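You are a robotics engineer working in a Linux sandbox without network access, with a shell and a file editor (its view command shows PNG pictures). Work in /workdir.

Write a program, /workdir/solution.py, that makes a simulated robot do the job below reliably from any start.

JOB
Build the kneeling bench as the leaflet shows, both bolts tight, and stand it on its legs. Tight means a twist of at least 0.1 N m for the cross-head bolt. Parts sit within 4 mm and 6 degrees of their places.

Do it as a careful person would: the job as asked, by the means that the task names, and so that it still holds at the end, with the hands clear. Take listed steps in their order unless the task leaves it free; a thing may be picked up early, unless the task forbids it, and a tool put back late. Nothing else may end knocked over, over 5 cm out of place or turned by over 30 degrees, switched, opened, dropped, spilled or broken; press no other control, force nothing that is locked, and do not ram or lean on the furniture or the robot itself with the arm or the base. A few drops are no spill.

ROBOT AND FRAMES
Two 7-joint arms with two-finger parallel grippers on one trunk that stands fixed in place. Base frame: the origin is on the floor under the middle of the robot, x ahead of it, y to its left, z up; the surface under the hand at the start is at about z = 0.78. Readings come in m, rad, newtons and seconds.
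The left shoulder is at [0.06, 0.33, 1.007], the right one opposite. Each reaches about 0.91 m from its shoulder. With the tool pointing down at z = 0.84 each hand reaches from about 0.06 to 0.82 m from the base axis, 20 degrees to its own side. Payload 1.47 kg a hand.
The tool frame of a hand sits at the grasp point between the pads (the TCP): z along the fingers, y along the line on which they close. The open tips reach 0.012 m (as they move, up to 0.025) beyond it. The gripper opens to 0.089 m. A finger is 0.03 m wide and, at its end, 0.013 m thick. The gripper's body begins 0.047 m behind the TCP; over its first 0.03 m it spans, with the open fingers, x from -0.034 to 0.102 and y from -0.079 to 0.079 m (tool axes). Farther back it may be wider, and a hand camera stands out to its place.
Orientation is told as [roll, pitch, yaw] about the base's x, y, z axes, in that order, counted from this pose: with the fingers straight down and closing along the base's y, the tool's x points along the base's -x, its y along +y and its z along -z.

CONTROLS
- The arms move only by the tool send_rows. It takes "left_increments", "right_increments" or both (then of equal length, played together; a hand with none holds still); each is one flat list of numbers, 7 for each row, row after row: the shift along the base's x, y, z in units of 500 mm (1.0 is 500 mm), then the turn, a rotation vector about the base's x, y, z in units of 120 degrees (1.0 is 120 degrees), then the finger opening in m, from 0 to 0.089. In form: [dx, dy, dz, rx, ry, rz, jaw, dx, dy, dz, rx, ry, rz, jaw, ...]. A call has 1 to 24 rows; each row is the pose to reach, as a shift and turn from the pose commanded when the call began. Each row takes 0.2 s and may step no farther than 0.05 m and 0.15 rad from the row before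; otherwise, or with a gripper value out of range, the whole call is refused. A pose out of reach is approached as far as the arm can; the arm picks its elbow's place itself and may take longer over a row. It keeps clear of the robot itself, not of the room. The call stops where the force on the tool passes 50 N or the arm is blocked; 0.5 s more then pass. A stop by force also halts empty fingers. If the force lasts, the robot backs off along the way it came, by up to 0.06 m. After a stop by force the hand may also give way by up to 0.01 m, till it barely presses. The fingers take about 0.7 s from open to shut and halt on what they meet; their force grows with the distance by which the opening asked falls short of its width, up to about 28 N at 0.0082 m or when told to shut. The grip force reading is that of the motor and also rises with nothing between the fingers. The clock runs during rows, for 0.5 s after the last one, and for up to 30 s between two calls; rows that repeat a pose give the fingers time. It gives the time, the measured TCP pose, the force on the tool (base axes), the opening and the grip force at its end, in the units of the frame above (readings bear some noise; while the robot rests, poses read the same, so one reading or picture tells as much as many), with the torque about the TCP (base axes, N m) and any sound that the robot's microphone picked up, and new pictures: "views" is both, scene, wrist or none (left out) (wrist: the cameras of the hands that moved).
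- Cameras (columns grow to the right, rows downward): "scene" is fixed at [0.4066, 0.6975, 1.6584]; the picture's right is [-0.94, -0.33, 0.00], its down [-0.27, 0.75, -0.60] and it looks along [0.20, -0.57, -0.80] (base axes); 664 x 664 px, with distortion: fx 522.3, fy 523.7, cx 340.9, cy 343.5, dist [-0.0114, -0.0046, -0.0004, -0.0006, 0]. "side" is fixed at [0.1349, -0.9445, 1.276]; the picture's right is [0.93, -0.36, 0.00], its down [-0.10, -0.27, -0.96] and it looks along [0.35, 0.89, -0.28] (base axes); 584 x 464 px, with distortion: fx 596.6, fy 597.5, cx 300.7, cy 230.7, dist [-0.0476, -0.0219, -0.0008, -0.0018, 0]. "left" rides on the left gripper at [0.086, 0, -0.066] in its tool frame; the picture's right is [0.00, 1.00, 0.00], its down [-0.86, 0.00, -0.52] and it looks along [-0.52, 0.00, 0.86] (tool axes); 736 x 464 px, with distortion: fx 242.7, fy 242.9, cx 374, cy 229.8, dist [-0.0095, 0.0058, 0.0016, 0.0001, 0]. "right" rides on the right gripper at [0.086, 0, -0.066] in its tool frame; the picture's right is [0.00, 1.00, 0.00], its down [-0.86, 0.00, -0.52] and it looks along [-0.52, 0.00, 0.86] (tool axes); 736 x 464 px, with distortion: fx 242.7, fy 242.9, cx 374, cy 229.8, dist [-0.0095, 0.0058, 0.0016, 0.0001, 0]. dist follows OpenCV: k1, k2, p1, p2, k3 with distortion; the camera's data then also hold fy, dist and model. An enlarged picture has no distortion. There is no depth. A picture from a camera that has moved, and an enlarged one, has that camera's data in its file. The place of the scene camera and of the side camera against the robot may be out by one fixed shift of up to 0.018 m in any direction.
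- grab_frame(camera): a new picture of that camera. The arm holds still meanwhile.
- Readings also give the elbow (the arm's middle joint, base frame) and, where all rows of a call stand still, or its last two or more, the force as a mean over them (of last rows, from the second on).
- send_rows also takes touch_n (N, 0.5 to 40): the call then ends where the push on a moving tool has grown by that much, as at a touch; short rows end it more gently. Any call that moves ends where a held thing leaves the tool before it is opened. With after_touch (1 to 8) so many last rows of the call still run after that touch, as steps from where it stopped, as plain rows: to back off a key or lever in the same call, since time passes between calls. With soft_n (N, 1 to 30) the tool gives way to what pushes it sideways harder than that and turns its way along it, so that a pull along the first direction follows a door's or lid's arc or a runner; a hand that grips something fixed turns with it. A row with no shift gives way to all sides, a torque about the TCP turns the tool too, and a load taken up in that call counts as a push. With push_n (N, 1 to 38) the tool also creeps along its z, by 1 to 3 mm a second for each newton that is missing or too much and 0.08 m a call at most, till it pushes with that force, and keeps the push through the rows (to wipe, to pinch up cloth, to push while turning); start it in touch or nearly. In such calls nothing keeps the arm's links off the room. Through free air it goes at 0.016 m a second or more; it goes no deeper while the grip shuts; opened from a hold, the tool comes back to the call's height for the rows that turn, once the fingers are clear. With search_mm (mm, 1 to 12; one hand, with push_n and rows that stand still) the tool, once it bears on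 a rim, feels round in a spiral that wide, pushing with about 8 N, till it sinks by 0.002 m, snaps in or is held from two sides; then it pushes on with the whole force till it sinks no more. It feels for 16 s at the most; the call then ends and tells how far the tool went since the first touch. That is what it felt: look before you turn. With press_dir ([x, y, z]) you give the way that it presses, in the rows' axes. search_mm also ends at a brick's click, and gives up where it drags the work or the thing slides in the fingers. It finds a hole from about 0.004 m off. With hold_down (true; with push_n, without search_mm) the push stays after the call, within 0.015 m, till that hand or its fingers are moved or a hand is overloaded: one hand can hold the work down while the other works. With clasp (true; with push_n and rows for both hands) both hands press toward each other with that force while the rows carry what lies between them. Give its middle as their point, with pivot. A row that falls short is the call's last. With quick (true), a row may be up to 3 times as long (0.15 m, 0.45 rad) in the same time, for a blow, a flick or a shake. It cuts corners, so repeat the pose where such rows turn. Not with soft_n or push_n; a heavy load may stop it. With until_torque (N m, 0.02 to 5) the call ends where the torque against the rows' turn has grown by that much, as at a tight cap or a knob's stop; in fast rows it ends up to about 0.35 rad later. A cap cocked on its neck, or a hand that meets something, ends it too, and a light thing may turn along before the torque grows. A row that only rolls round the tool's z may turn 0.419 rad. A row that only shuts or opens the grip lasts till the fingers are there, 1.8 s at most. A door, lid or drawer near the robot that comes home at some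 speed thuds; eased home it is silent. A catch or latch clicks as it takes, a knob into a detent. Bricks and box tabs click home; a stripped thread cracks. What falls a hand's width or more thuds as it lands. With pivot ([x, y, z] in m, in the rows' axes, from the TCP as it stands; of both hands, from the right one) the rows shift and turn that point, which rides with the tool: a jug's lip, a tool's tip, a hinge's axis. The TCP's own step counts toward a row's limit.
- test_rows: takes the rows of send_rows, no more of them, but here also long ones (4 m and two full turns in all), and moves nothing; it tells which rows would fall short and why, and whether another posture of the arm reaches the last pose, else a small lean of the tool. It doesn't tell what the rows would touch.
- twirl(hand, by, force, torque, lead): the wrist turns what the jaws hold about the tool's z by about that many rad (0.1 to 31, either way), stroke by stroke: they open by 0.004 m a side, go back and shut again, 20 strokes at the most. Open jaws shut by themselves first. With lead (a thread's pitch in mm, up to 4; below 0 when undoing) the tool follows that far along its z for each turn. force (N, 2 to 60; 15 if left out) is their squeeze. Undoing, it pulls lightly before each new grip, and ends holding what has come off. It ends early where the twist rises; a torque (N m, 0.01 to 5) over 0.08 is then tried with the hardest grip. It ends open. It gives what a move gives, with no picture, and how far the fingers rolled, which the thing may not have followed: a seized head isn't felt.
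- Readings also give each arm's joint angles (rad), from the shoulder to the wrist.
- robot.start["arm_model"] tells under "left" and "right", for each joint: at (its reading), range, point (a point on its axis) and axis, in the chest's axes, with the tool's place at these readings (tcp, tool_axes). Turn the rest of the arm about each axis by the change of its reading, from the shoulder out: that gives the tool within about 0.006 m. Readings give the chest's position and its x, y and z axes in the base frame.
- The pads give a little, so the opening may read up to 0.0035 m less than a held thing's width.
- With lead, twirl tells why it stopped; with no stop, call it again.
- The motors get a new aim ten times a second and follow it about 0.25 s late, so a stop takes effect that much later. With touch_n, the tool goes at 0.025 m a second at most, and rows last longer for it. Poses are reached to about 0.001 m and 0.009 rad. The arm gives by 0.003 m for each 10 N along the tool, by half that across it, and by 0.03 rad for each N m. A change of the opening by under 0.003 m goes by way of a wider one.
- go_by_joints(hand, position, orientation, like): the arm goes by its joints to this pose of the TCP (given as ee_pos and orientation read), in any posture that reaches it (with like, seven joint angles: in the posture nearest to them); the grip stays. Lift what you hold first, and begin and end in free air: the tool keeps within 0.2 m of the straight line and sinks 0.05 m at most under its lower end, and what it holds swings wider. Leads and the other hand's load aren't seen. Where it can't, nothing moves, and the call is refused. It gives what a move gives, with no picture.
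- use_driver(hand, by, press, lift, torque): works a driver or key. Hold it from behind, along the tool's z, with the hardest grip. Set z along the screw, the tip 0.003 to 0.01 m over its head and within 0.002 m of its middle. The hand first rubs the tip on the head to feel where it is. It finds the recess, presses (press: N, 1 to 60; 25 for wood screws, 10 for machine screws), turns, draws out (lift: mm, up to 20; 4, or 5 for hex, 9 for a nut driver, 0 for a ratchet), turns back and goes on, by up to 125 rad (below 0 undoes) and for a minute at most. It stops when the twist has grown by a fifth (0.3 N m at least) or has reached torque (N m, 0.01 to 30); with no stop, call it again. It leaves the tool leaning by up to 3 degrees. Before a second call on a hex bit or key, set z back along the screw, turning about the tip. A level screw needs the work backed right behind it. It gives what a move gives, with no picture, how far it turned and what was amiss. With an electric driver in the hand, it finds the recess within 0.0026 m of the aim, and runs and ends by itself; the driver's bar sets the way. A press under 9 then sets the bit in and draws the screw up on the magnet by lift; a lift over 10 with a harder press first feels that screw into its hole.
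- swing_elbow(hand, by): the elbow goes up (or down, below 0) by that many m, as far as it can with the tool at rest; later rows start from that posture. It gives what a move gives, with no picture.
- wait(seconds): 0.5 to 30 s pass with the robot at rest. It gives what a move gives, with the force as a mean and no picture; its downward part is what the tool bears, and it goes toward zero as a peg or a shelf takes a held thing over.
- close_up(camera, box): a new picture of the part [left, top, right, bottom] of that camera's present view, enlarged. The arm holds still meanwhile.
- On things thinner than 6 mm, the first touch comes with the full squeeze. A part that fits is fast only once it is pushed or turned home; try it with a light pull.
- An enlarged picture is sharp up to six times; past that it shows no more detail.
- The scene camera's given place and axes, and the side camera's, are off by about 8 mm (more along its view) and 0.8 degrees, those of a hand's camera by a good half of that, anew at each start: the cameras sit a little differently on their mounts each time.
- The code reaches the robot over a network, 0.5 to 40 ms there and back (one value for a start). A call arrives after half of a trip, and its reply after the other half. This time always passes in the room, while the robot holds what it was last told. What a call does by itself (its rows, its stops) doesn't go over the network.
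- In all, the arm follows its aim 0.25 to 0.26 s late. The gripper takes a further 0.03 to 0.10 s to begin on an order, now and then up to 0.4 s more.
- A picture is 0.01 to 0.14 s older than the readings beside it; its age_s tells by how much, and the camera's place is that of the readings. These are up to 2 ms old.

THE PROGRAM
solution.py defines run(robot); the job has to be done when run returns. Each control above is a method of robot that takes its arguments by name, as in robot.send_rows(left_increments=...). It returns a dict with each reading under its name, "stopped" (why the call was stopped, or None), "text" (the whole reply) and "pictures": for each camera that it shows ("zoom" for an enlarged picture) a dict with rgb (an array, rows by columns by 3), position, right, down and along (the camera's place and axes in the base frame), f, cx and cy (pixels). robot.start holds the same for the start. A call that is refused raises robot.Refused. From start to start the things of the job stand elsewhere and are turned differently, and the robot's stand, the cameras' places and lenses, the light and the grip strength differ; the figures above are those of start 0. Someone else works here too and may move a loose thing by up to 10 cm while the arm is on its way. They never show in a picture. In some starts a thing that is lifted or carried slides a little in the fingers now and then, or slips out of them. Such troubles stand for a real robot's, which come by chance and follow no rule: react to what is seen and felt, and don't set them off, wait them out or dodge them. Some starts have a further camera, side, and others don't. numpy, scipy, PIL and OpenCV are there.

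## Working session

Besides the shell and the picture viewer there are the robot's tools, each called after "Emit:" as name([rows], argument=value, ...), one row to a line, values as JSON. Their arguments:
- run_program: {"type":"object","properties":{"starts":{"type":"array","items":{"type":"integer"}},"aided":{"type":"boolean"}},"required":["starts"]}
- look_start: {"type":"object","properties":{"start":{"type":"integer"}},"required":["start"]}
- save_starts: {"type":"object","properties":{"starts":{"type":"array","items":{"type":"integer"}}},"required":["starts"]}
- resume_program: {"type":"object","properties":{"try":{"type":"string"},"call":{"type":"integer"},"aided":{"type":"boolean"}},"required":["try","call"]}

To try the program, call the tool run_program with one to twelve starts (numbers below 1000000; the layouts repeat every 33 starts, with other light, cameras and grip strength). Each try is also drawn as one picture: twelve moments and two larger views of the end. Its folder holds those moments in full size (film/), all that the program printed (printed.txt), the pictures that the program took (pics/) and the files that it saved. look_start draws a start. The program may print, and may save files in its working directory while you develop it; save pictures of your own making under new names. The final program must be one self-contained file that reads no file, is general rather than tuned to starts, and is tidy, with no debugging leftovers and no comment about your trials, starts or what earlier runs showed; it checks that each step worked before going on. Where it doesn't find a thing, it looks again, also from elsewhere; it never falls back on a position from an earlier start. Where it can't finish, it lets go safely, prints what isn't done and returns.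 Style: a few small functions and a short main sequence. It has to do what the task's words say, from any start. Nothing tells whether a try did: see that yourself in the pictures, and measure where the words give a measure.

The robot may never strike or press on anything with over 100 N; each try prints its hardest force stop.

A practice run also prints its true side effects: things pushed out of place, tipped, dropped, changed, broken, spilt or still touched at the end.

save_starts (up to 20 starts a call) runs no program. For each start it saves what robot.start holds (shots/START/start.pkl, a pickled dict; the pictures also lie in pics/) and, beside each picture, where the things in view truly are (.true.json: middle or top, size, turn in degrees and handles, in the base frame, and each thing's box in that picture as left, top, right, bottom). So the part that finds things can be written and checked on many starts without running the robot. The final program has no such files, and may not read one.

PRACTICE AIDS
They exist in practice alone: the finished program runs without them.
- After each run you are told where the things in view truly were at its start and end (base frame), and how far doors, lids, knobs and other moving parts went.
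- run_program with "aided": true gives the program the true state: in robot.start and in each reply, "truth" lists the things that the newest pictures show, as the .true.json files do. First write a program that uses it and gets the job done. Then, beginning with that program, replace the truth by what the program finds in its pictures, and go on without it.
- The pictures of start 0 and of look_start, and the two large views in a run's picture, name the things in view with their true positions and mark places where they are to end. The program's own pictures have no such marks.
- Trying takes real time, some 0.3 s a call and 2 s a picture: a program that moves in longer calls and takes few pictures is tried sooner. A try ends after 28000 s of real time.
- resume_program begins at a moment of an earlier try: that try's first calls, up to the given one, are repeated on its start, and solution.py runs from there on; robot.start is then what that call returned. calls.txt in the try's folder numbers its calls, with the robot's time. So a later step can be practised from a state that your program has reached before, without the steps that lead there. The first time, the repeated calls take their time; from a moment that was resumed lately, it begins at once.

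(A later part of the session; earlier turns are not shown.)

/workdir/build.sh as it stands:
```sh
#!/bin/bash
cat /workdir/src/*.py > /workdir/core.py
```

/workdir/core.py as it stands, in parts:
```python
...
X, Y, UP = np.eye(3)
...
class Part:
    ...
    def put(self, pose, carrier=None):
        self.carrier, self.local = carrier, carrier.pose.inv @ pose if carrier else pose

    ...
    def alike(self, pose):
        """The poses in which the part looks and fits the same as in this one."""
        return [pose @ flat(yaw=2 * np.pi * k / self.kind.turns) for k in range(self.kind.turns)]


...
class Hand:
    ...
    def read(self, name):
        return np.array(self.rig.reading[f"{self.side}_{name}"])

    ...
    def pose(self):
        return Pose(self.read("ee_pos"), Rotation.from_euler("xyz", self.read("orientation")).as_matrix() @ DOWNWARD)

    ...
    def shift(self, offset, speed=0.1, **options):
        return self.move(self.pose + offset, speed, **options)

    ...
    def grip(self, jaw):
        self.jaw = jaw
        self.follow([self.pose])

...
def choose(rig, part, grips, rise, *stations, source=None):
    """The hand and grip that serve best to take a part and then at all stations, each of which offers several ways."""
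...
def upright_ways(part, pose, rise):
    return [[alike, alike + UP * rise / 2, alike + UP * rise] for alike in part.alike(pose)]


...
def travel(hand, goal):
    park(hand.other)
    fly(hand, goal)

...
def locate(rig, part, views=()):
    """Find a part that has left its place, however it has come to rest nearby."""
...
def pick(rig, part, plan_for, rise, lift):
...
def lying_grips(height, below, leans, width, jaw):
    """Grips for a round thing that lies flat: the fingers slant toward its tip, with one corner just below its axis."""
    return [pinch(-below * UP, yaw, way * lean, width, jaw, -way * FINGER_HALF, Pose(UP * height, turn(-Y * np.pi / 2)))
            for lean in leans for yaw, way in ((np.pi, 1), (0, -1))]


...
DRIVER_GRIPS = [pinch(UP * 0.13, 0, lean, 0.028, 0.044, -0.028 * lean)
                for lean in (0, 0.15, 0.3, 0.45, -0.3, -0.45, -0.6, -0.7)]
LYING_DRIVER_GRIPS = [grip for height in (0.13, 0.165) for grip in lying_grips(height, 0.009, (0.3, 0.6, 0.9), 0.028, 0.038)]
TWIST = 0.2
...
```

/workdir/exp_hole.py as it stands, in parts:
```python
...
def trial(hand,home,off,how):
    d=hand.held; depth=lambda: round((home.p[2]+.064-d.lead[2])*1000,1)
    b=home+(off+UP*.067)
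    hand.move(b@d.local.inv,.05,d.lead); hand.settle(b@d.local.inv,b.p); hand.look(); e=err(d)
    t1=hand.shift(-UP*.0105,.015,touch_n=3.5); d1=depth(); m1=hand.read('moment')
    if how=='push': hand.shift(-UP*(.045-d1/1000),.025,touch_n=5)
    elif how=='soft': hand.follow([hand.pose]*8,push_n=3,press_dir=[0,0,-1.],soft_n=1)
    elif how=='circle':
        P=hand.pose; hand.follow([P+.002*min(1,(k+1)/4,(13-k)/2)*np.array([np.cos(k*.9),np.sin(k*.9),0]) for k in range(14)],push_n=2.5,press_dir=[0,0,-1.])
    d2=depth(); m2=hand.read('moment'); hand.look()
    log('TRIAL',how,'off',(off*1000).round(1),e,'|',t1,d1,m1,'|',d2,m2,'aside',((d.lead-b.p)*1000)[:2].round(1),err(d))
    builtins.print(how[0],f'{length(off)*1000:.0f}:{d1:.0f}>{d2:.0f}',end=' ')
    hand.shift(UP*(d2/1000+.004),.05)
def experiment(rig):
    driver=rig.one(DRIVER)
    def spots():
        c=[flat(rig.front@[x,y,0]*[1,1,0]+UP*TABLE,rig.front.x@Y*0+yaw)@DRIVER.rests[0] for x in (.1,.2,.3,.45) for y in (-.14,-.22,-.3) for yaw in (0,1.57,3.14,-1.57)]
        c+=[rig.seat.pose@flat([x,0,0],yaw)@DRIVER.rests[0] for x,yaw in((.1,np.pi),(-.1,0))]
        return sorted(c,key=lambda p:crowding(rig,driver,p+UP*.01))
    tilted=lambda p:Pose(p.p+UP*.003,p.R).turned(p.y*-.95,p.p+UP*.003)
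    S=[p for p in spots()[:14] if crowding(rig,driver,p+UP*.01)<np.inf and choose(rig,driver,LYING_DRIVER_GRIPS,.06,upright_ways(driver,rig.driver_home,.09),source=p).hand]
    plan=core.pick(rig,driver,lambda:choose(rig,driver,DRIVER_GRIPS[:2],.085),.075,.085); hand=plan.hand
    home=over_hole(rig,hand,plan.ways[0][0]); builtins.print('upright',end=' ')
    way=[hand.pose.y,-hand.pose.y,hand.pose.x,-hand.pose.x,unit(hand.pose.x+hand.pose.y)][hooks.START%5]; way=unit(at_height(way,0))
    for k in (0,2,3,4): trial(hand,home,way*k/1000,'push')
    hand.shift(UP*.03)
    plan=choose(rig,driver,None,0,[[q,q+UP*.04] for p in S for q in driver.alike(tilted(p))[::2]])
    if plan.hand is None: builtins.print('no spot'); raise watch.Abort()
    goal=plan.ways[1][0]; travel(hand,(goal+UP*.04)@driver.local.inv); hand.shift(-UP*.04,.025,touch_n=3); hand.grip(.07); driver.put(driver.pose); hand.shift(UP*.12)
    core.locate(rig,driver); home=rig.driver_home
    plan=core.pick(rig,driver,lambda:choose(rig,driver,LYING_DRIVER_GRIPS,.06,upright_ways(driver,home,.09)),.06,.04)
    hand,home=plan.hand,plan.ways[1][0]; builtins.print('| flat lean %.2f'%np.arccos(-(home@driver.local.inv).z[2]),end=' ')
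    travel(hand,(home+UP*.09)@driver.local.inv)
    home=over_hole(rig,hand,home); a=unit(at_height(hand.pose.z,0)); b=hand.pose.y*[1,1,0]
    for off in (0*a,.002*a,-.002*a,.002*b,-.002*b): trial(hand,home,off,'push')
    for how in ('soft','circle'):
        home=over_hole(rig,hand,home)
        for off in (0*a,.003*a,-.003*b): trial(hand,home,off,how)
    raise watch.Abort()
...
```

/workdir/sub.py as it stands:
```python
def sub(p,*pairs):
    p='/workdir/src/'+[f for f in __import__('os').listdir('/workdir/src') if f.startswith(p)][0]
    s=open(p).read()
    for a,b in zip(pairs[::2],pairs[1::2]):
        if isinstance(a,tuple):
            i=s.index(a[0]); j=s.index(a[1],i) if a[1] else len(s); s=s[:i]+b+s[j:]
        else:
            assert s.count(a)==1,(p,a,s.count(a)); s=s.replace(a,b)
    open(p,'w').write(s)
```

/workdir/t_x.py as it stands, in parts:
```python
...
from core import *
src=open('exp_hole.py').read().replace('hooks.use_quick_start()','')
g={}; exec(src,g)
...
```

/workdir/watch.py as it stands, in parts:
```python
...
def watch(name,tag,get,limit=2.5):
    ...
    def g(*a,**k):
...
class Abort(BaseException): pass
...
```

```bash
cd /workdir; cat src/c_robot.py; cat spy.py watch.py hooks.py
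```

```text
# ---------------------------------------------------------------- the robot
# Tool axes: z along the fingers, y along their closing, x toward the hand's camera.

DOWNWARD = np.diag([-1.0, 1.0, -1.0])
MOUNT = np.array([0.0864, 0.0, -0.0661])
SHOULDERS = {"left": np.array([0.06, 0.33, 1.007]), "right": np.array([0.06, -0.33, 1.007])}
UPPER_ARM, FOREARM, WRIST_LENGTH, WRIST_OFFSET = 0.298, 0.351, 0.247, 0.076
TRUNK = np.array([box((-0.1, 0.17), (side * 0.22, side * 0.44), (0.7, 1.35)) for side in (-1, 1)])
OPEN, FINGERTIP, FINGER_HALF = 0.089, 0.0245, 0.016
WANTED_STOPS = {"touch_n": "as much as was asked", "until_torque": "torque"}


def tool_down(point, yaw, lean=0.0):
    """Fingers down with the camera toward yaw; lean tips the fingers toward the camera's side."""
    return Pose(point, turn(UP * (yaw + np.pi)) @ DOWNWARD @ turn(Y * lean))


def tool_yaw(pose):
    """The camera's side of the tool, once the tool is swung straight down."""
    swing = unit(cross(pose.z, -UP)) * np.arccos(np.clip(-pose.z[2], -1, 1))
    return heading(turn(swing) @ pose.x)


def way_up(tool):
    """The direction nearest to straight up in which fingers slide along what lies between them."""
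    return unit(UP - tool.y[2] * tool.y)


@functools.lru_cache
def gripper_boxes(jaw):
    boxes = [box(0.036, 0.054, (-0.155, -0.0505)), box((-0.062, -0.035), 0.019, (-0.125, -0.083)),
             box((0.035, 0.113), 0.02, (-0.135, -0.066)), box(0.046, 0.046, (-0.3, -0.155))]
    for thick, along in ((0.013, (-0.015, FINGERTIP)), (0.026, (-0.035, -0.015)), (0.038, (-0.09, -0.033))):
        boxes += [box(FINGER_HALF, (side * jaw / 2, side * (jaw / 2 + thick)), along) for side in (-1, 1)]
    return np.array(boxes)


class View:
    """A picture and its camera."""

    def __init__(self, picture, shift=np.zeros(3), fix=np.zeros(6), in_front=np.zeros((0, 4, 3))):
        self.rgb, self.in_front = picture["rgb"], in_front
        axes = np.array([picture["right"], picture["down"], picture["along"]]).T
        self.mounted = Pose(picture["position"] - shift, Rotation.from_matrix(axes).as_matrix())
        self.f = np.array([picture["f"], picture.get("fy", picture["f"])])
        self.centre = np.array([picture["cx"], picture["cy"]])
        self.dist = picture.get("dist", np.zeros(5))
        self.size = np.array(self.rgb.shape[1::-1])
        self.adjust(fix)

    def adjust(self, fix):
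        self.camera = self.mounted @ Pose(fix[:3], turn(fix[3:]))

    def pixels(self, points):
        local = (np.asarray(points) - self.camera.p) @ self.camera.R
        n = np.clip(local[..., :2] / np.maximum(local[..., 2:], 1e-6), -2.5, 2.5)
        k1, k2, p1, p2, k3 = self.dist
        a, b = n[..., 0], n[..., 1]
        r2 = np.minimum(a * a + b * b, 4.0)
        skew = np.stack([2 * p1 * a * b + p2 * (r2 + 2 * a * a), p1 * (r2 + 2 * b * b) + 2 * p2 * a * b], -1)
        return (n * (1 + r2 * (k1 + r2 * (k2 + r2 * k3)))[..., None] + skew) * self.f + self.centre

    def colours(self):
        return np.log(cv2.GaussianBlur(self.rgb.astype(np.float32), (0, 0), 0.7) + 6)

    def table_tone(self, tone):
        """A tone's value on the table, which is the least red of the woods in the picture."""
        colours = self.colours[::4, ::4].reshape(-1, 3)
        steps = -np.diff(colours)
        wood = colours[np.all((steps > 0.15) & (steps < 0.9), axis=1)] if steps.max() > 0.15 else colours
        return np.median(wood[wood @ CHERRY <= np.median(wood @ CHERRY)] @ tone)

    def shows(self, points, blockers):
        """Which points lie in the picture, hidden neither by the gripper nor by other boxes."""
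        boxes, pixels = np.concatenate([self.in_front, blockers]), self.pixels(points)
        axes = boxes[:, 1:] / np.square(boxes[:, 1:]).sum(2, keepdims=True)
        start = np.einsum("bij,bj->bi", axes, self.camera.p - boxes[:, 0])
        step = np.tensordot(points - self.camera.p, axes, (-1, 2)) + 1e-12
        enter, leave = ((-np.sign(step) - start) / step).max(-1), ((np.sign(step) - start) / step).min(-1)
        hidden = ((enter < leave) & (enter < 0.995) & (enter > 0.02)).any(-1)
        return ~hidden & np.all((pixels >= 3) & (pixels < self.size - 4), axis=-1)

    def sample(self, image, points, outside=np.nan):
        """The image's values at a two-dimensional array of points in the room."""
        grid = self.pixels(points).astype(np.float32)
        return cv2.remap(image, grid[..., 0], grid[..., 1], cv2.INTER_LINEAR,
                         borderMode=cv2.BORDER_CONSTANT, borderValue=(outside,) * 3)


class Hand:
    """One arm with its gripper and camera."""

    def __init__(self, rig, side):
        self.rig, self.side, self.shoulder = rig, side, SHOULDERS[side]
        self.sign = 1 if side == "left" else -1
        self.jaw = self.wide = min(self.opening, OPEN)
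        self.fix, self.shifts, self.tried = np.zeros(6), [], []
        self.lens = View(rig.reading["pictures"][side])
        self.mount = Pose(MOUNT, self.pose.R.T @ self.lens.camera.R)

    def read(self, name):
        return np.array(self.rig.reading[f"{self.side}_{name}"])

    opening = property(lambda self: float(self.read("opening")))
    other = property(lambda self: next(hand for hand in self.rig.hands if hand is not self))
    held = property(lambda self: next((part for part in self.rig.parts if part.carrier is self), None))

    @property
    def pose(self):
        return Pose(self.read("ee_pos"), Rotation.from_euler("xyz", self.read("orientation")).as_matrix() @ DOWNWARD)

    @property
    def rest(self):
        """A pose beside the work, and no farther out than need be."""
        out = np.clip(0.6 + self.sign * self.rig.front.p[1], 0.42, 0.55)
        return tool_down([0.3, self.sign * out, 1.15], self.sign * 1.0)

    def wrist(self, pose):
        """The wrist joint's place, counted from the shoulder."""
        arm = pose.p - WRIST_LENGTH * pose.z - self.shoulder
        return arm - WRIST_OFFSET * unit(arm - (arm @ pose.z) * pose.z)

    def roll(self, pose):
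        """About the last joint's angle at a pose: 0 with the camera on the far side."""
        return wrap(tool_yaw(pose) - heading(self.wrist(pose)))

    def spare_reach(self, pose):
        """How far the wrist is from the nearer of its outer and inner limits."""
        distance = length(self.wrist(pose))
        return min(UPPER_ARM + FOREARM - distance, distance - 0.14)

    def drawn_in(self, pose, spare=0.02):
        """The pose, brought level toward the shoulder until it is in reach."""
        while length(self.wrist(pose)) > UPPER_ARM + FOREARM - spare and length(self.wrist(pose)[:2]) > 0.1:
            pose = pose + -0.005 * unit(at_height(self.wrist(pose), 0))
        return pose

    def boxes(self, pose, jaw):
        """The room that the gripper and the forearm take up, with the elbow only half raised."""
        wrist = self.wrist(pose)
        along = (UPPER_ARM ** 2 - FOREARM ** 2 + wrist @ wrist) / (2 * length(wrist))
        elbow = along * unit(wrist) + UP * 0.5 * np.sqrt(max(UPPER_ARM ** 2 - along ** 2, 0))
        half, side = (wrist - elbow) / 2, unit(cross(wrist - elbow, UP + 1e-6))
        forearm = [self.shoulder + elbow + half, half, 0.045 * side, 0.045 * cross(unit(half), side)]
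        return np.concatenate([placed(gripper_boxes(jaw), pose), [forearm]])

    def obstacles(self, without):
        """All things but those that go with this hand or a part, and the other arm if a load keeps it in place."""
        arm = [self.other.boxes(self.other.pose, self.other.opening)] if self.other.held not in (None, without) else []
        return np.concatenate([self.rig.boxes(without), *arm])

    def spin_to(self, goal):
        """The turn about the vertical to a goal that stays within the last joint's range."""
        joint = self.sign * self.read("joint angles")[6]
        roll = joint + wrap(self.roll(self.pose) - joint)
        return self.roll(goal) - roll + wrap(heading(self.wrist(goal)) - heading(self.wrist(self.pose)))

    def rows(self, poses):
        now = self.pose
        return {f"{self.side}_increments": [
            float(value) for pose in poses for value in
            (*(pose.p - now.p) / 0.5, *turn_vector(pose.R @ now.R.T) / np.radians(120), self.jaw)]}

    def follow(self, poses, **options):
        """Play the poses; true if a touch or twist that was asked for ended them. Any other stop is trouble."""
        while poses:
            lead_in = glide(self.pose, poses[0], 0.245)[:-1]
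            poses = lead_in + poses
            count = min(24, len(poses))
            reply = self.rig.call("send_rows", **self.rows(poses[:count]), **options)
            stopped = reply["stopped"]
            if stopped and any(option in options and words in stopped for option, words in WANTED_STOPS.items()):
                return True
            if "out of reach" in reply["text"]:
                count = max((k + 1 for k in range(len(lead_in), count) if self.pose.near(poses[k], 0.008)), default=0)
            if stopped or not count:
                raise Trouble(f"the {self.side} arm stopped: {stopped or 'out of reach'}")
            poses = poses[count:]
        return False

    def move(self, goal, speed=0.1, pivot=None, **options):
        return self.follow(glide(self.pose, goal, speed, pivot=pivot), **options)

    def shift(self, offset, speed=0.1, **options):
        return self.move(self.pose + offset, speed, **options)

    def settle(self, goal, point=None):
        """Go to a nearby pose, then shift until the tool, or a point that goes with it, is where it should be."""
        arm = np.zeros(3) if point is None else goal.inv @ point
        if not self.pose.near(goal, 0.0012):
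            self.move(goal, 0.06)
        error = goal @ arm - self.pose @ arm
        if np.abs(error).max() > 0.0006:
            self.shift(0.9 * error)

    def raise_elbow(self):
        line, elbow = unit(self.wrist(self.pose)), self.read("elbow") - self.shoulder
        aside = elbow - (elbow @ line) * line
        highest = length(aside) * length(line[:2])
        if aside[2] < 0.85 * highest - 0.01:
            self.rig.call("swing_elbow", hand=self.side, by=float(0.97 * highest - aside[2]))

    def grip(self, jaw):
        self.jaw = jaw
        self.follow([self.pose])

    def look(self, points=None, margin=0.0):
        """A picture from this hand, enlarged round the points if there are any."""
        if points is None:
            picture = self.rig.robot.grab_frame(camera=self.side)["pictures"][self.side]
        else:
            self.lens.camera, size = self.pose @ self.mount, self.lens.size
            pixels = self.lens.pixels(np.atleast_2d(points))
            pad = margin * self.lens.f[0] / length(np.atleast_2d(points) - self.lens.camera.p)[:, None]
            low, high = (pixels - pad).min(0), (pixels + pad).max(0)
            half = np.clip(((high - low) / size).max(), 1 / 6, 0.98) * size / 2
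            middle = np.clip((low + high) / 2, half, size - half)
            corners = [int(value) for value in (*(middle - half), *(middle + half))]
            picture = self.rig.robot.close_up(camera=self.side, box=corners)["pictures"]["zoom"]
        self.shifts.append(picture["position"] - self.pose @ MOUNT)
        return View(picture, np.median(self.shifts[-15:], axis=0), self.fix, self.boxes(self.pose, self.opening))


class Rig:
    """The robot with its latest readings, and the things that it knows of."""

    def __init__(self, robot):
        self.robot, self.reading = robot, robot.start
        self.hands = [Hand(self, side) for side in SHOULDERS]
        self.parts = [Part(TABLE_TOP, flat(UP * TABLE))]
        self.front, self.driver_home, self.tight = flat([0.42, 0, SEAT_TOP], np.pi / 2), None, []

    seat = property(lambda self: self.one(SEAT))

    def call(self, name, **arguments):
        self.reading = getattr(self.robot, name)(**arguments)
        return self.reading

    def all(self, kind):
        return [part for part in self.parts if part.kind is kind]

    def one(self, kind):
        return self.all(kind)[0]

    def fitted(self, kind):
        return [part for part in self.all(kind) if part.fitted]

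    def boxes(self, without=None):
        """The boxes of all things but those that go with a hand or part."""
        return np.concatenate([part.boxes for part in self.parts if not (without and part.goes_with(without))])

    def riders(self, carrier):
        """The boxes of all that goes with a hand or part, in its own frame."""
        boxes = [part.boxes for part in self.parts if part.goes_with(carrier)]
        return placed(np.concatenate(boxes or [np.zeros((0, 4, 3))]), carrier.pose.inv)

"""development wrapper: logs calls, keeps the truth, records what the perception saw"""
import os,sys,pickle,time,copy,traceback
import numpy as np, cv2
import core
from core import *
np.set_printoptions(precision=4,suppress=True,linewidth=220)
LOG=open('log.txt','w') if '/runs/' in os.getcwd() else sys.stdout
NAMES={'seat':'bench seat','leg':'bench leg','locking bar':'locking bar','bolt':'cross-head bolt','electric driver':'electric cross screwdriver','driver':'cross screwdriver'}
CENTRE={'seat':[0,0,-.01],'leg':[0,0,.087],'locking bar':[0,0,0],'bolt':[0,0,-.0195],'electric driver':[0,0,.153],'driver':[0,0,.095]}
class Spy:
    def __init__(s,robot):
        s._r=robot; s.start=robot.start; s.truth=robot.start.get('truth',[]); s.all=list(s.truth); s.n=0; s.t=0; s.Refused=robot.Refused; s.views=[]; s.k=0
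    def __getattr__(s,name):
        f=getattr(s._r,name)
        def call(**kw):
            r=f(**kw); s.n+=1; s.t=r.get('time_s',s.t)
            if r.get('pictures'): s.truth=r.get('truth',[]); s.all+=s.truth
            if name=='send_rows':
                h='left' if 'left_increments' in kw else 'right'
                ex=[l[:150] for l in r['text'].split('\n') if not l.startswith(('left_','right_','chest','time_s','left joints','right joints','stops so far','truth','hardest press'))]
                ex=[l.replace("the force on the tool changed by as much as was asked",'touch')[:60] if 'as much as was' in l else l for l in ex]
                if ex or 'touch_n' in kw:
                    log('    ',h[0],{k:v for k,v in kw.items() if 'incr' not in k and k!='press_dir'},r[h+'_ee_pos'],'F',r.get(h+'_mean force',r[h+'_force']),'M',r[h+'_moment'],'jaw',r[h+'_opening'],*ex)
            if name=='test_rows' and 'every row' not in r['text']: log('     test',r['text'][:170].replace('\n',' '))
            return r
        return call
SPY=None
def log(*a): print(f'{SPY.n:3d} {SPY.t:5.1f}' if SPY else '',*a,file=LOG,flush=True)
def true_of(part,truth=None):
    c=part.pose@CENTRE[part.kind.name]
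    T=[t for t in (SPY.truth if truth is None else truth) if t['name']==NAMES[part.kind.name]]
    return min(T,key=lambda t:length(np.array(t['centre'])-c),default=None)
def miss(part,truth=None):
    t=true_of(part,truth); return None if t is None else (part.pose@CENTRE[part.kind.name]-t['centre'])*1000
< truncated lines 293-309 >
...),after=state(rig),truth=SPY.truth if truth is None else truth,call=SPY.n,**extra),
                open(f"rec/{SPY.k:03d}_{kind}_{part.kind.name.split()[-1] if part else ''}.pkl",'wb'))
def trace(*names):
    for name in names:
        def wrap_(f,name=name):
            def g(*a,**k):
                try: return f(*a,**k)
                finally: log(name,*[x.side if isinstance(x,Hand) else x.kind.name for x in a if isinstance(x,(Hand,Part))],*[f'{x.pose.p} lean {np.arccos(min(1,-x.pose.z[2])):.2f} roll {x.roll(x.pose):.1f} q7 {x.read("joint angles")[6]:.1f} jaw {x.opening}' for x in a[:1] if isinstance(x,Hand)])
            return g
        setattr(core,name,wrap_(getattr(core,name)))
def run(robot):
    global SPY
    SPY=Spy(robot); t=time.time()
    try: core.run(SPY); log('END')
    except BaseException as e:
        log('FAIL',traceback.format_exc()[-1500:]); print('FAIL',repr(e),[f.name for f in traceback.extract_tb(e.__traceback__)][2:])
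    print(f'sim {SPY.t:.0f} real {time.time()-t:.0f}')
KINDS={k.name:k for k in vars(core).values() if isinstance(k,Kind)}
KINDS['hand driver']=DRIVER; KINDS['bit']=SHAFT
def set_state(rig,st):
    rig.parts=[Part(KINDS[n],Pose(p,R)) for n,p,R,c in st['parts']]
    for part,(n,p,R,c) in zip(rig.parts,st['parts']):
        part.carrier=None if c is None else rig.hands[c=='right'] if isinstance(c,str) else rig.parts[c]
    for h in rig.hands: h.fix,h.jaw=st['hands'][h.side]
    for h,w in zip(rig.hands,st.get('wide',())): h.wide=w
    for p,l in zip(rig.parts,st.get('lost',())): p.lost=l
    rig.tight=[rig.parts[i] for i in st.get('tight',())]
    if st.get('front'): rig.front=Pose(*st['front'])
    if st.get('home'): rig.driver_home=Pose(*st['home'])
    if any(n=='bit' for n,*_ in st['parts']):
        d=rig.one(DRIVER); rig.one(SHAFT).put(d.pose,d); rig.driver_home=d.pose
def resume(robot,rec,which='after'):
    global SPY
    import glob
    start=dict(robot.start)
    if 'left_ee_pos' not in start: start=dict(robot.wait(seconds=.5))
    start['pictures']={c:robot.grab_frame(camera=c)['pictures'][c] for c in('left','right')}
    SPY=Spy(robot); SPY.start=start; rig=Rig(SPY)
    set_state(rig,pickle.load(open(glob.glob('/workdir/runs/'+rec+'*')[0],'rb'))[which])
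    return rig
"""logging-only wrappers round the perception"""
import spy,core,builtins
from spy import *
STACK=[]
old_look=Hand.look
def look(self,*a,**k):
    v=old_look(self,*a,**k)
    for s in STACK: s['views'].append(v); s['truth']=list(spy.SPY.truth)+s['truth']
    return v
Hand.look=look
old_fit=core.fit
def fit_(*a,**k):
    m,q,n=old_fit(*a,**k)
    if STACK: STACK[-1]['q'].append(round(float(q),2))
    return m,q,n
core.fit=fit_
def newest(T):
    out=[]
    for t in T:
        if not any(o['name']==t['name'] and length(np.subtract(o['centre'],t['centre']))<.02 for o in out): out.append(t)
    return out
def watch(name,tag,get,limit=2.5):
    f=getattr(core,name)
    def g(*a,**k):
        hand=a[0] if isinstance(a[0],Hand) else None; rig=hand.rig if hand else a[0]
        s=dict(views=[v for x in a if isinstance(x,list) for v in x],truth=list(spy.SPY.truth) if any(isinstance(x,list) for x in a) else [],q=[]); b=state(rig); STACK.append(s)
        was={p:p.pose for p in rig.parts}; parts=get(*a) if name not in('survey','find_seat') else None
        try: return f(*a,**k)
        finally:
            STACK.pop(); T=newest(s['truth']); parts=get(*a) if parts is None else parts
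            record(tag,rig,hand,parts[0] if parts and name!='survey' else None,s['views'],b,T)
            for p in parts:
                d=miss(p,T); mv=length(p.pose@CENTRE[p.kind.name]-was[p]@CENTRE[p.kind.name])*1000 if p in was else 0
                line=f"{tag} {p.kind.name} moved {mv:.1f} {err(p,T)} q {s['q'][:2]} max {max(s['q'],default=0)}"
                log(f'#{spy.SPY.k}',line,'fitted' if p.fitted else '')
                if d is not None and length(d)>limit: print(f'#{spy.SPY.k}',line[:95])
    setattr(core,name,g)
watch('find_seat','findseat',lambda rig:rig.all(SEAT))
watch('survey','survey',lambda rig:[p for p in rig.parts if p.kind.name in NAMES],3)
watch('sight','sight',lambda h,p:[p])
watch('sight_held','held',lambda h:[h.held] if h.held else [],5)
watch('sight_seat','seat',lambda h,*a:[h.rig.seat])
watch('inspect','inspect',lambda h,k=None:h.rig.fitted(k)+[h.rig.seat],3)
watch('seat_stays','stays',lambda h,*a:[h.rig.seat])
watch('sight_tip','bit',lambda h,t:[h.held],6)
watch('locate','locate',lambda rig,p,*a:[p],0)
trace('drop_in','carry_over','lower_leg','close_on','let_go','insert','drive','feel','lay_flat','put_back','screw','draw_tight','roll_bench','relay','recover','back_away','put_driver_back')

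TROUBLES=[0]; T0=time.time(); LIMIT=[6,3000]
class Abort(BaseException): pass
def print_(*a):
    builtins.print(*[str(x)[:130] for x in a]); log('PRINT',*a); TROUBLES[0]+=1
    if sys.exc_info()[1]:
        log([f.name for f in traceback.extract_tb(sys.exc_info()[2]) if f.name!='g'])
        if TROUBLES[0]>=LIMIT[0] or time.time()-T0>LIMIT[1]: raise Abort()
core.print=print_
old_raise=Hand.raise_elbow
def raise_elbow(h):
    n,e,p=spy.SPY.n,h.read('elbow'),h.pose; old_raise(h)
    if spy.SPY.n>n: log('  elbow',h.side,e,h.read('elbow'),'tool moved',length(h.pose.p-p.p).round(4),h.rig.reading['stopped'])
Hand.raise_elbow=raise_elbow

old_turn=core.turn_driver
def turn_(h,b,angle,*a,**k):
    r=old_turn(h,b,angle,*a,**k); d=h.held
    log('STROKE',round(angle,2),r,'miss',((d.pose.p-b.pose.p)*1000)[:2].round(1),'over bar',round((d.pose.p[2]-.828)*1000,1),'aim',b.pose.p,'tip',(d.local.p*1000).round(1),'lean',round(float(np.arccos(min(1,-h.pose.z[2]))),3),'F',h.read('force'),'M',h.read('moment'))
    return r
core.turn_driver=turn_
old_screw=core.screw
def screw_(h,b,*a):
    log('SCREW from',err(b),err(h.held)); r=old_screw(h,b,*a); h.look(); log('SCREW',r,err(b),err(h.held)); t=true_of(b); builtins.print('screw',r,t and t['centre'][2],end='; ')
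    return r
core.screw=screw_
import watch,spy,core,builtins,glob,os,re,random
from spy import *
START=int(re.search(r'start(\d+)',os.getcwd()).group(1)) if '/runs/' in os.getcwd() else 0
def quick_start(rig):
    f=[f for f in sorted(glob.glob(f'/workdir/runs/*_start{START}/rec/*survey*')) if os.getcwd() not in f][-1]
    for hand in rig.hands: hand.move(hand.drawn_in(hand.pose.at_height(max(hand.pose.p[2], 1.1))))
    set_state(rig,pickle.load(open(f,'rb'))['after'])
    if rig.driver_home is None:
        d=rig.one(DRIVER); rig.driver_home=d.pose
        if not rig.all(SHAFT): rig.parts.append(Part(SHAFT,d.pose)); rig.one(SHAFT).put(d.pose,d)
    for h in rig.hands:
        h.jaw=OPEN
        for k in range(3): h.look()
def use_quick_start():
    if not [f for f in glob.glob(f'/workdir/runs/*_start{START}/rec/*survey*') if os.getcwd() not in f]: return
    def get_ready(rig):
        if rig.driver_home is None: quick_start(rig)
    core.STEPS=(('finding',get_ready),)+core.STEPS[1:]
def drop(hand,poses):
    """opens the fingers during the last rows"""
    hand.follow(poses[:-2]); hand.jaw=hand.wide; hand.follow(poses[-2:]); hand.rig.call('wait',seconds=1.); hand.jaw=0; hand.follow([hand.pose])
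def measure_twist(rig):
    hd=rig.one(HAND_DRIVER); bolts=rig.all(BOLT)
    plan=choose(rig,hd,[pinch(UP*.135,0,l,.027,.05) for l in (0,)],.075,*[upright_ways(b,flat(b.pose.p),.03) for b in bolts[:1]])
    if plan.hand is None: bolts=bolts[::-1]; plan=choose(rig,hd,[pinch(UP*.135,0,0,.027,.05)],.075,*[upright_ways(b,flat(b.pose.p),.03) for b in bolts[:1]])
    h=plan.hand; h.jaw=.05; hd.put(plan.ways[0][0]); travel(h,hd.pose@plan.grip.pose+UP*.075); h.look()
    T=lambda n:[t for t in spy.SPY.truth if t['name']==n]
    hd.put(Pose(at_height(T('cross screwdriver')[0]['centre'],DRIVER_TIP),hd.pose.R)); home=hd.pose
    close_on(h,hd,plan.grip); h.shift(UP*.085)
    for b in bolts:
        goal=flat(b.pose.p+UP*.03,heading(plan.ways[1][0].x))
        if strain(h,[goal@hd.local.inv],.05,h.obstacles(hd))==np.inf: continue
        travel(h,goal@hd.local.inv); h.look()
        tb=true_of(b); td=T('cross screwdriver')[0]
        h.settle(h.pose+(at_height(np.subtract(tb['centre'],td['centre']),0)-UP*.022)); h.shift(-UP*.02,.02,touch_n=3); out=[]; y0=tb['yaw']; a0=tool_yaw(h.pose)
        m0=None
        for k in range(22):
            h.follow([h.pose.turned(-UP*.03*(j+1),h.pose.p) for j in range(4)],push_n=18); r=rig.reading; h.look(); m=r[h.side+'_moment'][2]; d=(y0-true_of(b)['yaw'])%360
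            log('tw',np.degrees(wrap(a0-tool_yaw(h.pose))).round(),d,r[h.side+'_moment'],h.pose.p[2]); out.append(f"{d:.0f}/{m:.2f}")
            if 12<d<180: break
        builtins.print('twist bolt deg/Nm',*out[-5:])
        h.shift(UP*.035,.04)
    raise watch.Abort()
    travel(h,(home+UP*.08)@hd.local.inv); h.settle((home+UP*.07)@hd.local.inv); h.move(home@hd.local.inv,.025,touch_n=4); let_go(h,home,None,UP*.075)
def with_twist():
    S=list(core.STEPS); done=[]
    def step(rig):
        if not done:
            done.append(1)
            try: measure_twist(rig)
            except (AttributeError,TypeError,IndexError) as e: builtins.print('twist hook',repr(e))
    S.insert(5,('twist',step)); core.STEPS=tuple(S)
def collect(rig):
    rnd=random.Random(START); seat=rig.seat
    def one(part,grips,rise,lift,places):
        ways=[w for p in places for w in upright_ways(part,seat.pose@p,.04)]
        plan=choose(rig,part,grips,rise,ways)
        if plan.hand is None: return log('no plan',part.kind.name)
        h=plan.hand; part.put(plan.ways[0][0]); h.jaw=plan.grip.jaw; travel(h,part.pose@plan.grip.pose+UP*rise); h.look()
        t=true_of(part); part.put(part.pose+at_height(t['centre']-part.pose@CENTRE[part.kind.name],0))
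        close_on(h,part,plan.grip); h.shift(UP*lift,.05)
        poses=route(h,plan.ways[1][0]@part.local.inv); drop(h,poses[:max(3,round(len(poses)*rnd.uniform(.25,1)))])
        core.back_away(h); area=flat(part.middle,heading(rig.front.x)); views=[]; TT=[]
        for s in ((.08,0),(-.08,0),(0,.08),(0,-.08)):
            views+=look_down(rig,area@[*s,0]); TT+=spy.SPY.truth
        TT+=rig.robot.grab_frame(camera='scene')['truth']; TT=watch.newest(TT)
        record('drop',rig,h,part,views,None,TT)
        others=[p.pose@CENTRE[p.kind.name] for p in rig.all(part.kind) if p is not part]
        t=[t for t in TT if t['name']==NAMES[part.kind.name] and all(length(o-t['centre'])>.012 for o in others)]
        if not t: builtins.print(part.kind.name,'gone'); rig.parts[:]=[p for p in rig.parts if not p.goes_with(part)]; return
        t=t[0]; builtins.print(part.kind.name,'from',(seat.pose.inv@part.middle).round(2),'to',(seat.pose.inv@t['centre']).round(3),t['tilt'])
        R=turn(UP*np.radians(t['yaw']))@turn((X if part.kind is LEG else Y)*np.radians(t['tilt']))
        if part.kind is LEG and t['tilt']>30: part.kind=LEG._replace(boxes=[box(.11,.11,.02)]); part.put(flat(t['centre']))
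        elif part.kind is DRIVER: pass
        else: part.put(Pose(t['centre']-R@CENTRE[part.kind.name],R))
        part.lost=False
    if START%2:
        keep=core.moves
        def moves(*a): yield next(keep(*a))
        core.moves=moves; set_legs(rig)
    jobs=[(b,BOLT_GRIPS,.05,.03,[Pose(i+UP*.078)]) for b,i in zip(rig.all(BOLT),INSERTS)]
    legs=[(l,LEG_GRIPS,.075,.031,[Pose(s+UP*.042) for s in SLOTS[::1-2*k] if all(length(s-o.local.p)>.03 for o in rig.fitted(LEG))][:1]) for k,l in enumerate(rig.all(LEG)) if not l.fitted]
    bar=[(rig.one(BAR),bar_grips((0,-.04,-.08,-.11,-.135),(0,np.pi),(0,.2,-.2)),.06,.025,[flat([0,.035,.034],1.)])]
    drv=[(rig.one(DRIVER),DRIVER_GRIPS,.075,.085,[Pose(i+UP*.068) for i in INSERTS])]
    for j in jobs+(bar+legs if START%3 else legs+bar)+drv:
        try: one(*j)
        except (Trouble,TypeError) as e:
            builtins.print('skip',j[0].kind.name,str(e)[:60])
            for h in rig.hands: core.back_away(h,keep=False)
    raise watch.Abort()
def with_collect():
    core.STEPS=(core.STEPS[0],('collect',collect))
def with_ladder():
    old=core.lean_on; n=[0]
    def lean(h):
        n[0]+=1; rig=h.rig; b=min(rig.all(BOLT),key=lambda b:length(b.pose.p-h.held.pose.p))
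        def yaw():
            h.look(); return (true_of(b) or {'yaw':np.nan})['yaw']
        s=old(h); y0=yaw(); out=[]
        ladder={0:(11,13,13,15,15,18,18,22),1:(16,16,16,20,20,25)}[(n[0]+START)%2]
        for p in ladder:
            r=rig.call('send_rows',**h.rows([h.pose]*5),push_n=p,press_dir=list(-UP))
            out.append(f"{p}:{wrap(np.radians(y0-yaw()))*57.3:.0f}/{r[h.side+'_moment'][2]:.2f}"+('!'+re.sub(r'\D','',r['stopped'][30:75]) if r['stopped'] else ''))
        builtins.print('ladder',*out)
        return s
    core.lean_on=lean
def with_seating():
    old=core.lean_on
    def lean(h):
        rig=h.rig; R=rig.robot
        def tp():
            T=R.grab_frame(camera=h.side)['truth']; b=min([t for t in T if 'bolt' in t['name']],key=lambda t:length(np.subtract(t['centre'][:2],h.pose.p[:2])))
            return b['yaw'],[t.get('now') for t in T if 'shaft' in t['name']]
        def row(tag): y,s=tp(); log('EXP',tag,f'z {h.pose.p[2]:.4f} yaw {np.degrees(tool_yaw(h.pose)):.0f} F',h.read('force').round(1),'M',h.read('moment'),y,s,str(rig.reading["stopped"])[30:60]); return y
        row('start'); s=old(h); y0=row('run')
        h.shift(UP*.005,.03); h.shift(-UP*.01,.01,touch_n=2); row('touch'); m=[]
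        for k in range(12):
            rig.call('send_rows',**h.rows([h.pose.turned(-UP*.045*(j+1),h.held.pose.p) for j in range(4)]),push_n=3.5,press_dir=list(-UP),until_torque=.12); y1=row(k); m.append(h.read('moment')[2])
            if rig.reading['stopped'] or m[-1]>.09: break
        for p in (14,):
            rig.call('send_rows',**h.rows([h.pose]*5),push_n=p,press_dir=list(-UP)); y2=row(p)
        builtins.print('seat',len(m),max(m),y0,y1,y2)
        h.shift(UP*.006,.03)
        return s
    core.lean_on=lean
def with_strokes():
    old=core.turn_driver
    def turn_(h,angle,**k):
        r=old(h,angle,**k); rd=h.rig.reading; M,F=h.read('moment'),h.read('force')
        h.look(); b=min(h.rig.all(BOLT),key=lambda b:length(b.pose.p-h.held.pose.p)); t=true_of(b) or {}
        log('STROKE',round(angle,2),r,f'yaw {np.degrees(tool_yaw(h.pose)):.0f}','tip',((h.held.pose.p-b.pose.p)*1000).round(1),'M',M,'F',F,'bolt',t.get('centre'),t.get('yaw'),t.get('tilt'),'drv',err(h.held),'jaw',h.opening)
        return r
    core.turn_driver=turn_
def force_drop(kind,share,place=None):
    old=core.bring; done=[]
    def bring(hand,where):
        if hand.held.kind is kind and not done:
            done.append(1); seat=hand.rig.seat
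            goal=seat.pose@(where if place is None else Pose(place,where.R))@hand.held.local.inv
            poses=route(hand,goal); drop(hand,poses[:max(3,round(len(poses)*share))])
            raise Trouble('forced drop')
        return old(hand,where)
    core.bring=bring
```

```bash
cd /workdir; for s in 42 44 48; do echo == $s; grep -n -B6 -A2 "did not close" runs/057_start$s/log.txt | head -12 | cut -c1-240; done; grep -n -A25 "^def pinch" src/*.py; grep -n -B1 -A8 "^DRIVER" src/b_parts.py; sed -n '/^def choose/,/^def /p' src/d_plan.py
```

```text
== 42
22- 76  85.8      l {'touch_n': 3} [0.5121, 0.5558, 0.928] F [-0.2, 0.4, 0.5] M [0.04, -0.03, 0.02] jaw 0.0284 stopped in row 11 (left hand): touch; the commanded pose now
23- 77  86.9      l {} [0.5123, 0.5558, 0.9279] F [-0.12, 0.08, -0.07] M [0.01, -0.06, 0.02] jaw 0.0702 heard: thud
24- 84  93.0 #5 locate driver moved 94.7 err [ 0.9 -0.1  0.4] yaw -164.5/101.0 tilt 87.9/87 q [0.59, 0.53] max 0.63 
25- 88 102.5 #6 sight driver moved 0.5 err [ 0.3 -0.   0.4] yaw -164.3/101.0 tilt 87.9/87 q [0.57] max 0.57 
26- 90 106.8      l {'touch_n': 6} [0.4618, 0.572, 0.8169] F [0.8, -0.3, 0.2] M [0.01, 0.02, 0.01] jaw 0.038
27- 92 108.7 close_on left driver [0.4614 0.571  0.8136] lean 0.26 roll -0.3 q7 -0.6 jaw 0.0315
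28: 92 108.7 PRINT Trouble with experiment: the fingers did not close on the driver
29- 92 108.7 ['run', 'experiment', 'pick', 'close_on']
30- 94 113.0      l {'touch_n': 10} [0.4463, 0.5679, 0.8712] F [0.4, -0.5, 0.2] M [-0.01, 0.02, 0.02] jaw 0.0384
== 44
22- 69  70.8 TRIAL push off [ 3.5 -2.   0. ] err [-1.8 -1.   0.2] yaw 15.4/3.0 tilt 0.3/1 | True 5.6 [-0.05  0.15  0.  ] | 5.4 [0.05 0.08 0.02] aside [-0.2  0.8] err [-1.4  0.  -0.4] yaw 15.3/4.0 tilt 0.3/1
23- 74  79.3      l {'touch_n': 3} [0.6122, 0.594, 0.9236] F [0.5, -0.1, -1.5] M [0.01, 0.03, -0.01] jaw 0.0291
24- 83  86.9 #5 locate driver moved 98.4 err [0.7 1.3 0.4] yaw 161.4/-103.0 tilt 87.9/87 q [0.58, 0.54] max 0.62 
25- 87  97.9 #6 sight driver moved 0.9 err [-0.1  0.8  0.4] yaw 162.3/-103.0 tilt 87.9/87 q [0.57] max 0.57 
26- 90 102.9      l {'touch_n': 6} [0.5582, 0.6629, 0.8165] F [-0.8, 0.0, 0.3] M [0.02, -0.02, 0.01] jaw 0.0385
27- 93 105.2 close_on left driver [0.5574 0.6635 0.813 ] lean 0.27 roll -1.0 q7 -1.4 jaw 0.0314
28: 93 105.2 PRINT Trouble with experiment: the fingers did not close on the driver
29- 93 105.2 ['run', 'experiment', 'pick', 'close_on']
30- 95 109.7      l {'touch_n': 10} [0.5428, 0.6675, 0.8707] F [-1.2, -0.2, 0.2] M [-0.01, 0.01, 0.01] jaw 0.0379
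== 48
21- 71  78.5 TRIAL push off [-3.4 -2.2  0. ] err [0.  0.2 0.1] yaw 33.0/34.0 tilt 0.1/0 | False 5.3 [ 0.08 -0.18 -0.02] | 45.6 [ 0.27 -0.39 -0.04] aside [2.6 1.8] err [0.  0.2 0.4] yaw 33.0/34.0 tilt 1.1/1
22- 76  88.5      l {'touch_n': 3} [0.4233, 0.5728, 0.9211] F [0.2, 0.8, -0.9] M [0.04, 0.0, -0.01] jaw 0.0267
23- 86  98.9 #5 locate driver moved 84.5 err [ 0.1 -0.4  0.4] yaw 104.3/-166.0 tilt 87.9/88 q [0.64, 0.62] max 0.64 
24- 91 110.7 #6 sight driver moved 1.0 err [0.7 0.4 0.4] yaw 103.9/-166.0 tilt 87.9/88 q [0.55] max 0.55 
25- 94 115.8      l {'touch_n': 6} [0.398, 0.6257, 0.8159] F [0.3, -0.7, 0.2] M [-0.02, 0.0, 0.0] jaw 0.0377
26- 96 117.5 close_on left driver [0.397  0.6254 0.8138] lean 0.27 roll -2.2 q7 -1.5 jaw 0.0318
27: 96 117.5 PRINT Trouble with experiment: the fingers did not close on the driver
28- 96 117.5 ['run', 'experiment', 'pick', 'close_on']
29- 98 121.8      l {'touch_n': 10} [0.3906, 0.6395, 0.8722] F [0.5, -0.3, 0.6] M [0.0, -0.03, 0.0] jaw 0.0383
src/d_plan.py:9:def pinch(point, yaw, lean, width, jaw, aside=0.0, frame=Pose()):
src/d_plan.py-10-    """A grip whose lowest fingertip corner is level with a point that lies aside in the pads."""
src/d_plan.py-11-    tool = tool_down((0, 0, 0), yaw, lean)
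src/d_plan.py-12-    rise = FINGER_HALF * abs(np.sin(lean)) + aside * np.sin(lean)
src/d_plan.py-13-    return Grip(frame @ (tool + (point + UP * rise - tool @ [aside, 0, FINGERTIP])), 8 * lean ** 2, width, jaw)
src/d_plan.py-14-
src/d_plan.py-15-
src/d_plan.py-16-def strain(hand, poses, jaw, obstacles):
src/d_plan.py-17-    """How awkward some poses are for a hand; infinite if one is out of reach or touches something."""
src/d_plan.py-18-    reach = np.array([hand.spare_reach(pose) for pose in poses])
src/d_plan.py-19-    roll = np.abs([hand.roll(pose) for pose in poses])
src/d_plan.py-20-    if reach.min() < 0.005 or roll.max() > 2.7:
src/d_plan.py-21-        return np.inf
src/d_plan.py-22-    free = gaps(np.concatenate([hand.boxes(pose, jaw) for pose in poses]), obstacles)
src/d_plan.py-23-    if free.min() < 0.0015:
src/d_plan.py-24-        return np.inf
src/d_plan.py-25-    return (0.02 / reach.min()) ** 2 + (roll.max() / 2.3) ** 4 + np.sum((0.008 / free) ** 2)
src/d_plan.py-26-
src/d_plan.py-27-
src/d_plan.py-28-def best_ways(hand, part, grip, stations, budget=np.inf):
src/d_plan.py-29-    """One way (a list of the part's poses) from each station, such that a grip suits them all; after their cost."""
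src/d_plan.py-30-    others, chains = hand.obstacles(part), [(0.0, [], None)]
src/d_plan.py-31-    for station in stations:
src/d_plan.py-32-        longer = []
src/d_plan.py-33-        for way in station:
src/d_plan.py-34-            poses = [pose @ grip.pose for pose in way]
110-            [Pose(insert + UP * height) for insert in INSERTS for height in (BOLT_LOOSE, 0.05, 0.067)])
111:DRIVER = Kind("driver", [box(0.0125, 0.0125, (0.09, 0.19))], Looks(HANDLE_EDGES, 0, YELLOW),
112-              24, (0, 0, 0), (0.001, 0.025, 0.005), lying((0.009, 1.535)))
113-SHAFT = Kind("shaft", [box(0.003, 0.003, (0, 0.09))], Looks(rod((0.0006, 0), (0.0028, 0.01), (0.0028, 0.025), without=1), 0, STEEL))
114-POWER_DRIVER = Kind("electric driver", [POWER_BOX, box(0.013, 0.013, (0, 0.111))],
115-                    Looks(edges(corners_of(POWER_BOX), 0.006, 0.0003), 0.0057, RED), 4)
116-TOOL_BLOCK = Kind("tool block", [box(0.095, 0.035, (0, 0.07))])
117-HOLDER = Kind("leg holder", [box(0.095, 0.08, (0, 0.03))])
118-MAT = Kind("mat", [box(0.305, 0.09, (0, 0.125))],
119-           Looks(edges(corners_of(box(0.305, 0.085, (0.03, 0.05))), 0, 0.002), 0, GREEN, least=0.15), 2)
def choose(rig, part, grips, rise, *stations, source=None):
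    """The hand and grip that serve best to take a part and then at all stations, each of which offers several ways."""
    hands, starts = rig.hands, upright_ways(part, source or part.pose, rise)
    if part.carrier and not source:
        starts = starts[:1]
        if not part.fitted:
            hands, starts = [part.carrier], [[part.pose]]
            grips = [Grip(part.local.inv, 0, part.carrier.opening, part.carrier.wide)]
    best = Plan(np.inf, None, None, None)
    for grip, hand in itertools.product(sorted(grips, key=lambda grip: grip.cost), hands):
        if grip.cost < best.cost:
            extra, ways = best_ways(hand, part, grip, (starts, *stations), best.cost - grip.cost)
            if ways:
                best = Plan(grip.cost + extra, hand, grip, ways)
    return best


def upright_ways(part, pose, rise):
```

```bash
cd /workdir; python - <<'E'
from sub import sub
sub('g',"lying_grips(height, 0.009, (0.3, 0.6, 0.9), 0.028, 0.038)]","lying_grips(height, 0.009, (0.3, 0.6, 0.9), 0.0302, 0.04)]")
s=open('exp_hole.py').read()
a=s.index("    plan=core.pick(rig,driver,lambda:choose(rig,driver,DRIVER_GRIPS[:2]"); b=s.index("    hand,home=plan.hand,plan.ways[1][0]; builtins")
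s=s[:a]+'''    if driver.pose.z[2]>.9:
        plan=core.pick(rig,driver,lambda:choose(rig,driver,DRIVER_GRIPS[:2],.085),.075,.085); hand=plan.hand
        plan=choose(rig,driver,None,0,[[q,q+UP*.04] for p in S for q in driver.alike(tilted(p))[::2]])
        if plan.hand is None: builtins.print('no spot'); raise watch.Abort()
        goal=plan.ways[1][0]; travel(hand,(goal+UP*.04)@driver.local.inv); hand.shift(-UP*.04,.025,touch_n=3); hand.grip(.07); driver.put(driver.pose); hand.shift(UP*.12)
        core.locate(rig,driver)
    home=rig.driver_home; want={42:.3,48:.3}.get(hooks.START,1.)
    G=[g._replace(cost=30*abs(l-want)) for l in (.3,.6,.8,1.) for h in (.13,.165) for g in lying_grips(h,.009,(l,),.0302,.04)]
    plan=core.pick(rig,driver,lambda:choose(rig,driver,G,.06,upright_ways(driver,home,.09)),.06,.04)
'''+s[b:]
s=s.replace("end=' ')\n    travel(hand,(home+UP*.09)","'at %.3f jaw %.4f'%(driver.local.inv.p[2],hand.opening),end=' ')\n    travel(hand,(home+UP*.09)")
s=s.replace("for off in (0*a,.003*a,-.003*b): trial","for off in (0*a,.003*a): trial")
open('exp_hole.py','w').write(s)
E
./build.sh; cp exp_hole.py solution.py; python -c "import ast;ast.parse(open('solution.py').read())"; tail -12 solution.py | cut -c1-200
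```

```text
    home=rig.driver_home; want={42:.3,48:.3}.get(hooks.START,1.)
    G=[g._replace(cost=30*abs(l-want)) for l in (.3,.6,.8,1.) for h in (.13,.165) for g in lying_grips(h,.009,(l,),.0302,.04)]
    plan=core.pick(rig,driver,lambda:choose(rig,driver,G,.06,upright_ways(driver,home,.09)),.06,.04)
    hand,home=plan.hand,plan.ways[1][0]; builtins.print('| flat lean %.2f'%np.arccos(-(home@driver.local.inv).z[2]),'at %.3f jaw %.4f'%(driver.local.inv.p[2],hand.opening),end=' ')
    travel(hand,(home+UP*.09)@driver.local.inv)
    home=over_hole(rig,hand,home); a=unit(at_height(hand.pose.z,0)); b=hand.pose.y*[1,1,0]
    for off in (0*a,.002*a,-.002*a,.002*b,-.002*b): trial(hand,home,off,'push')
    for how in ('soft','circle'):
        home=over_hole(rig,hand,home)
        for off in (0*a,.003*a): trial(hand,home,off,how)
    raise watch.Abort()
core.STEPS=(core.STEPS[0],('experiment',experiment))
```

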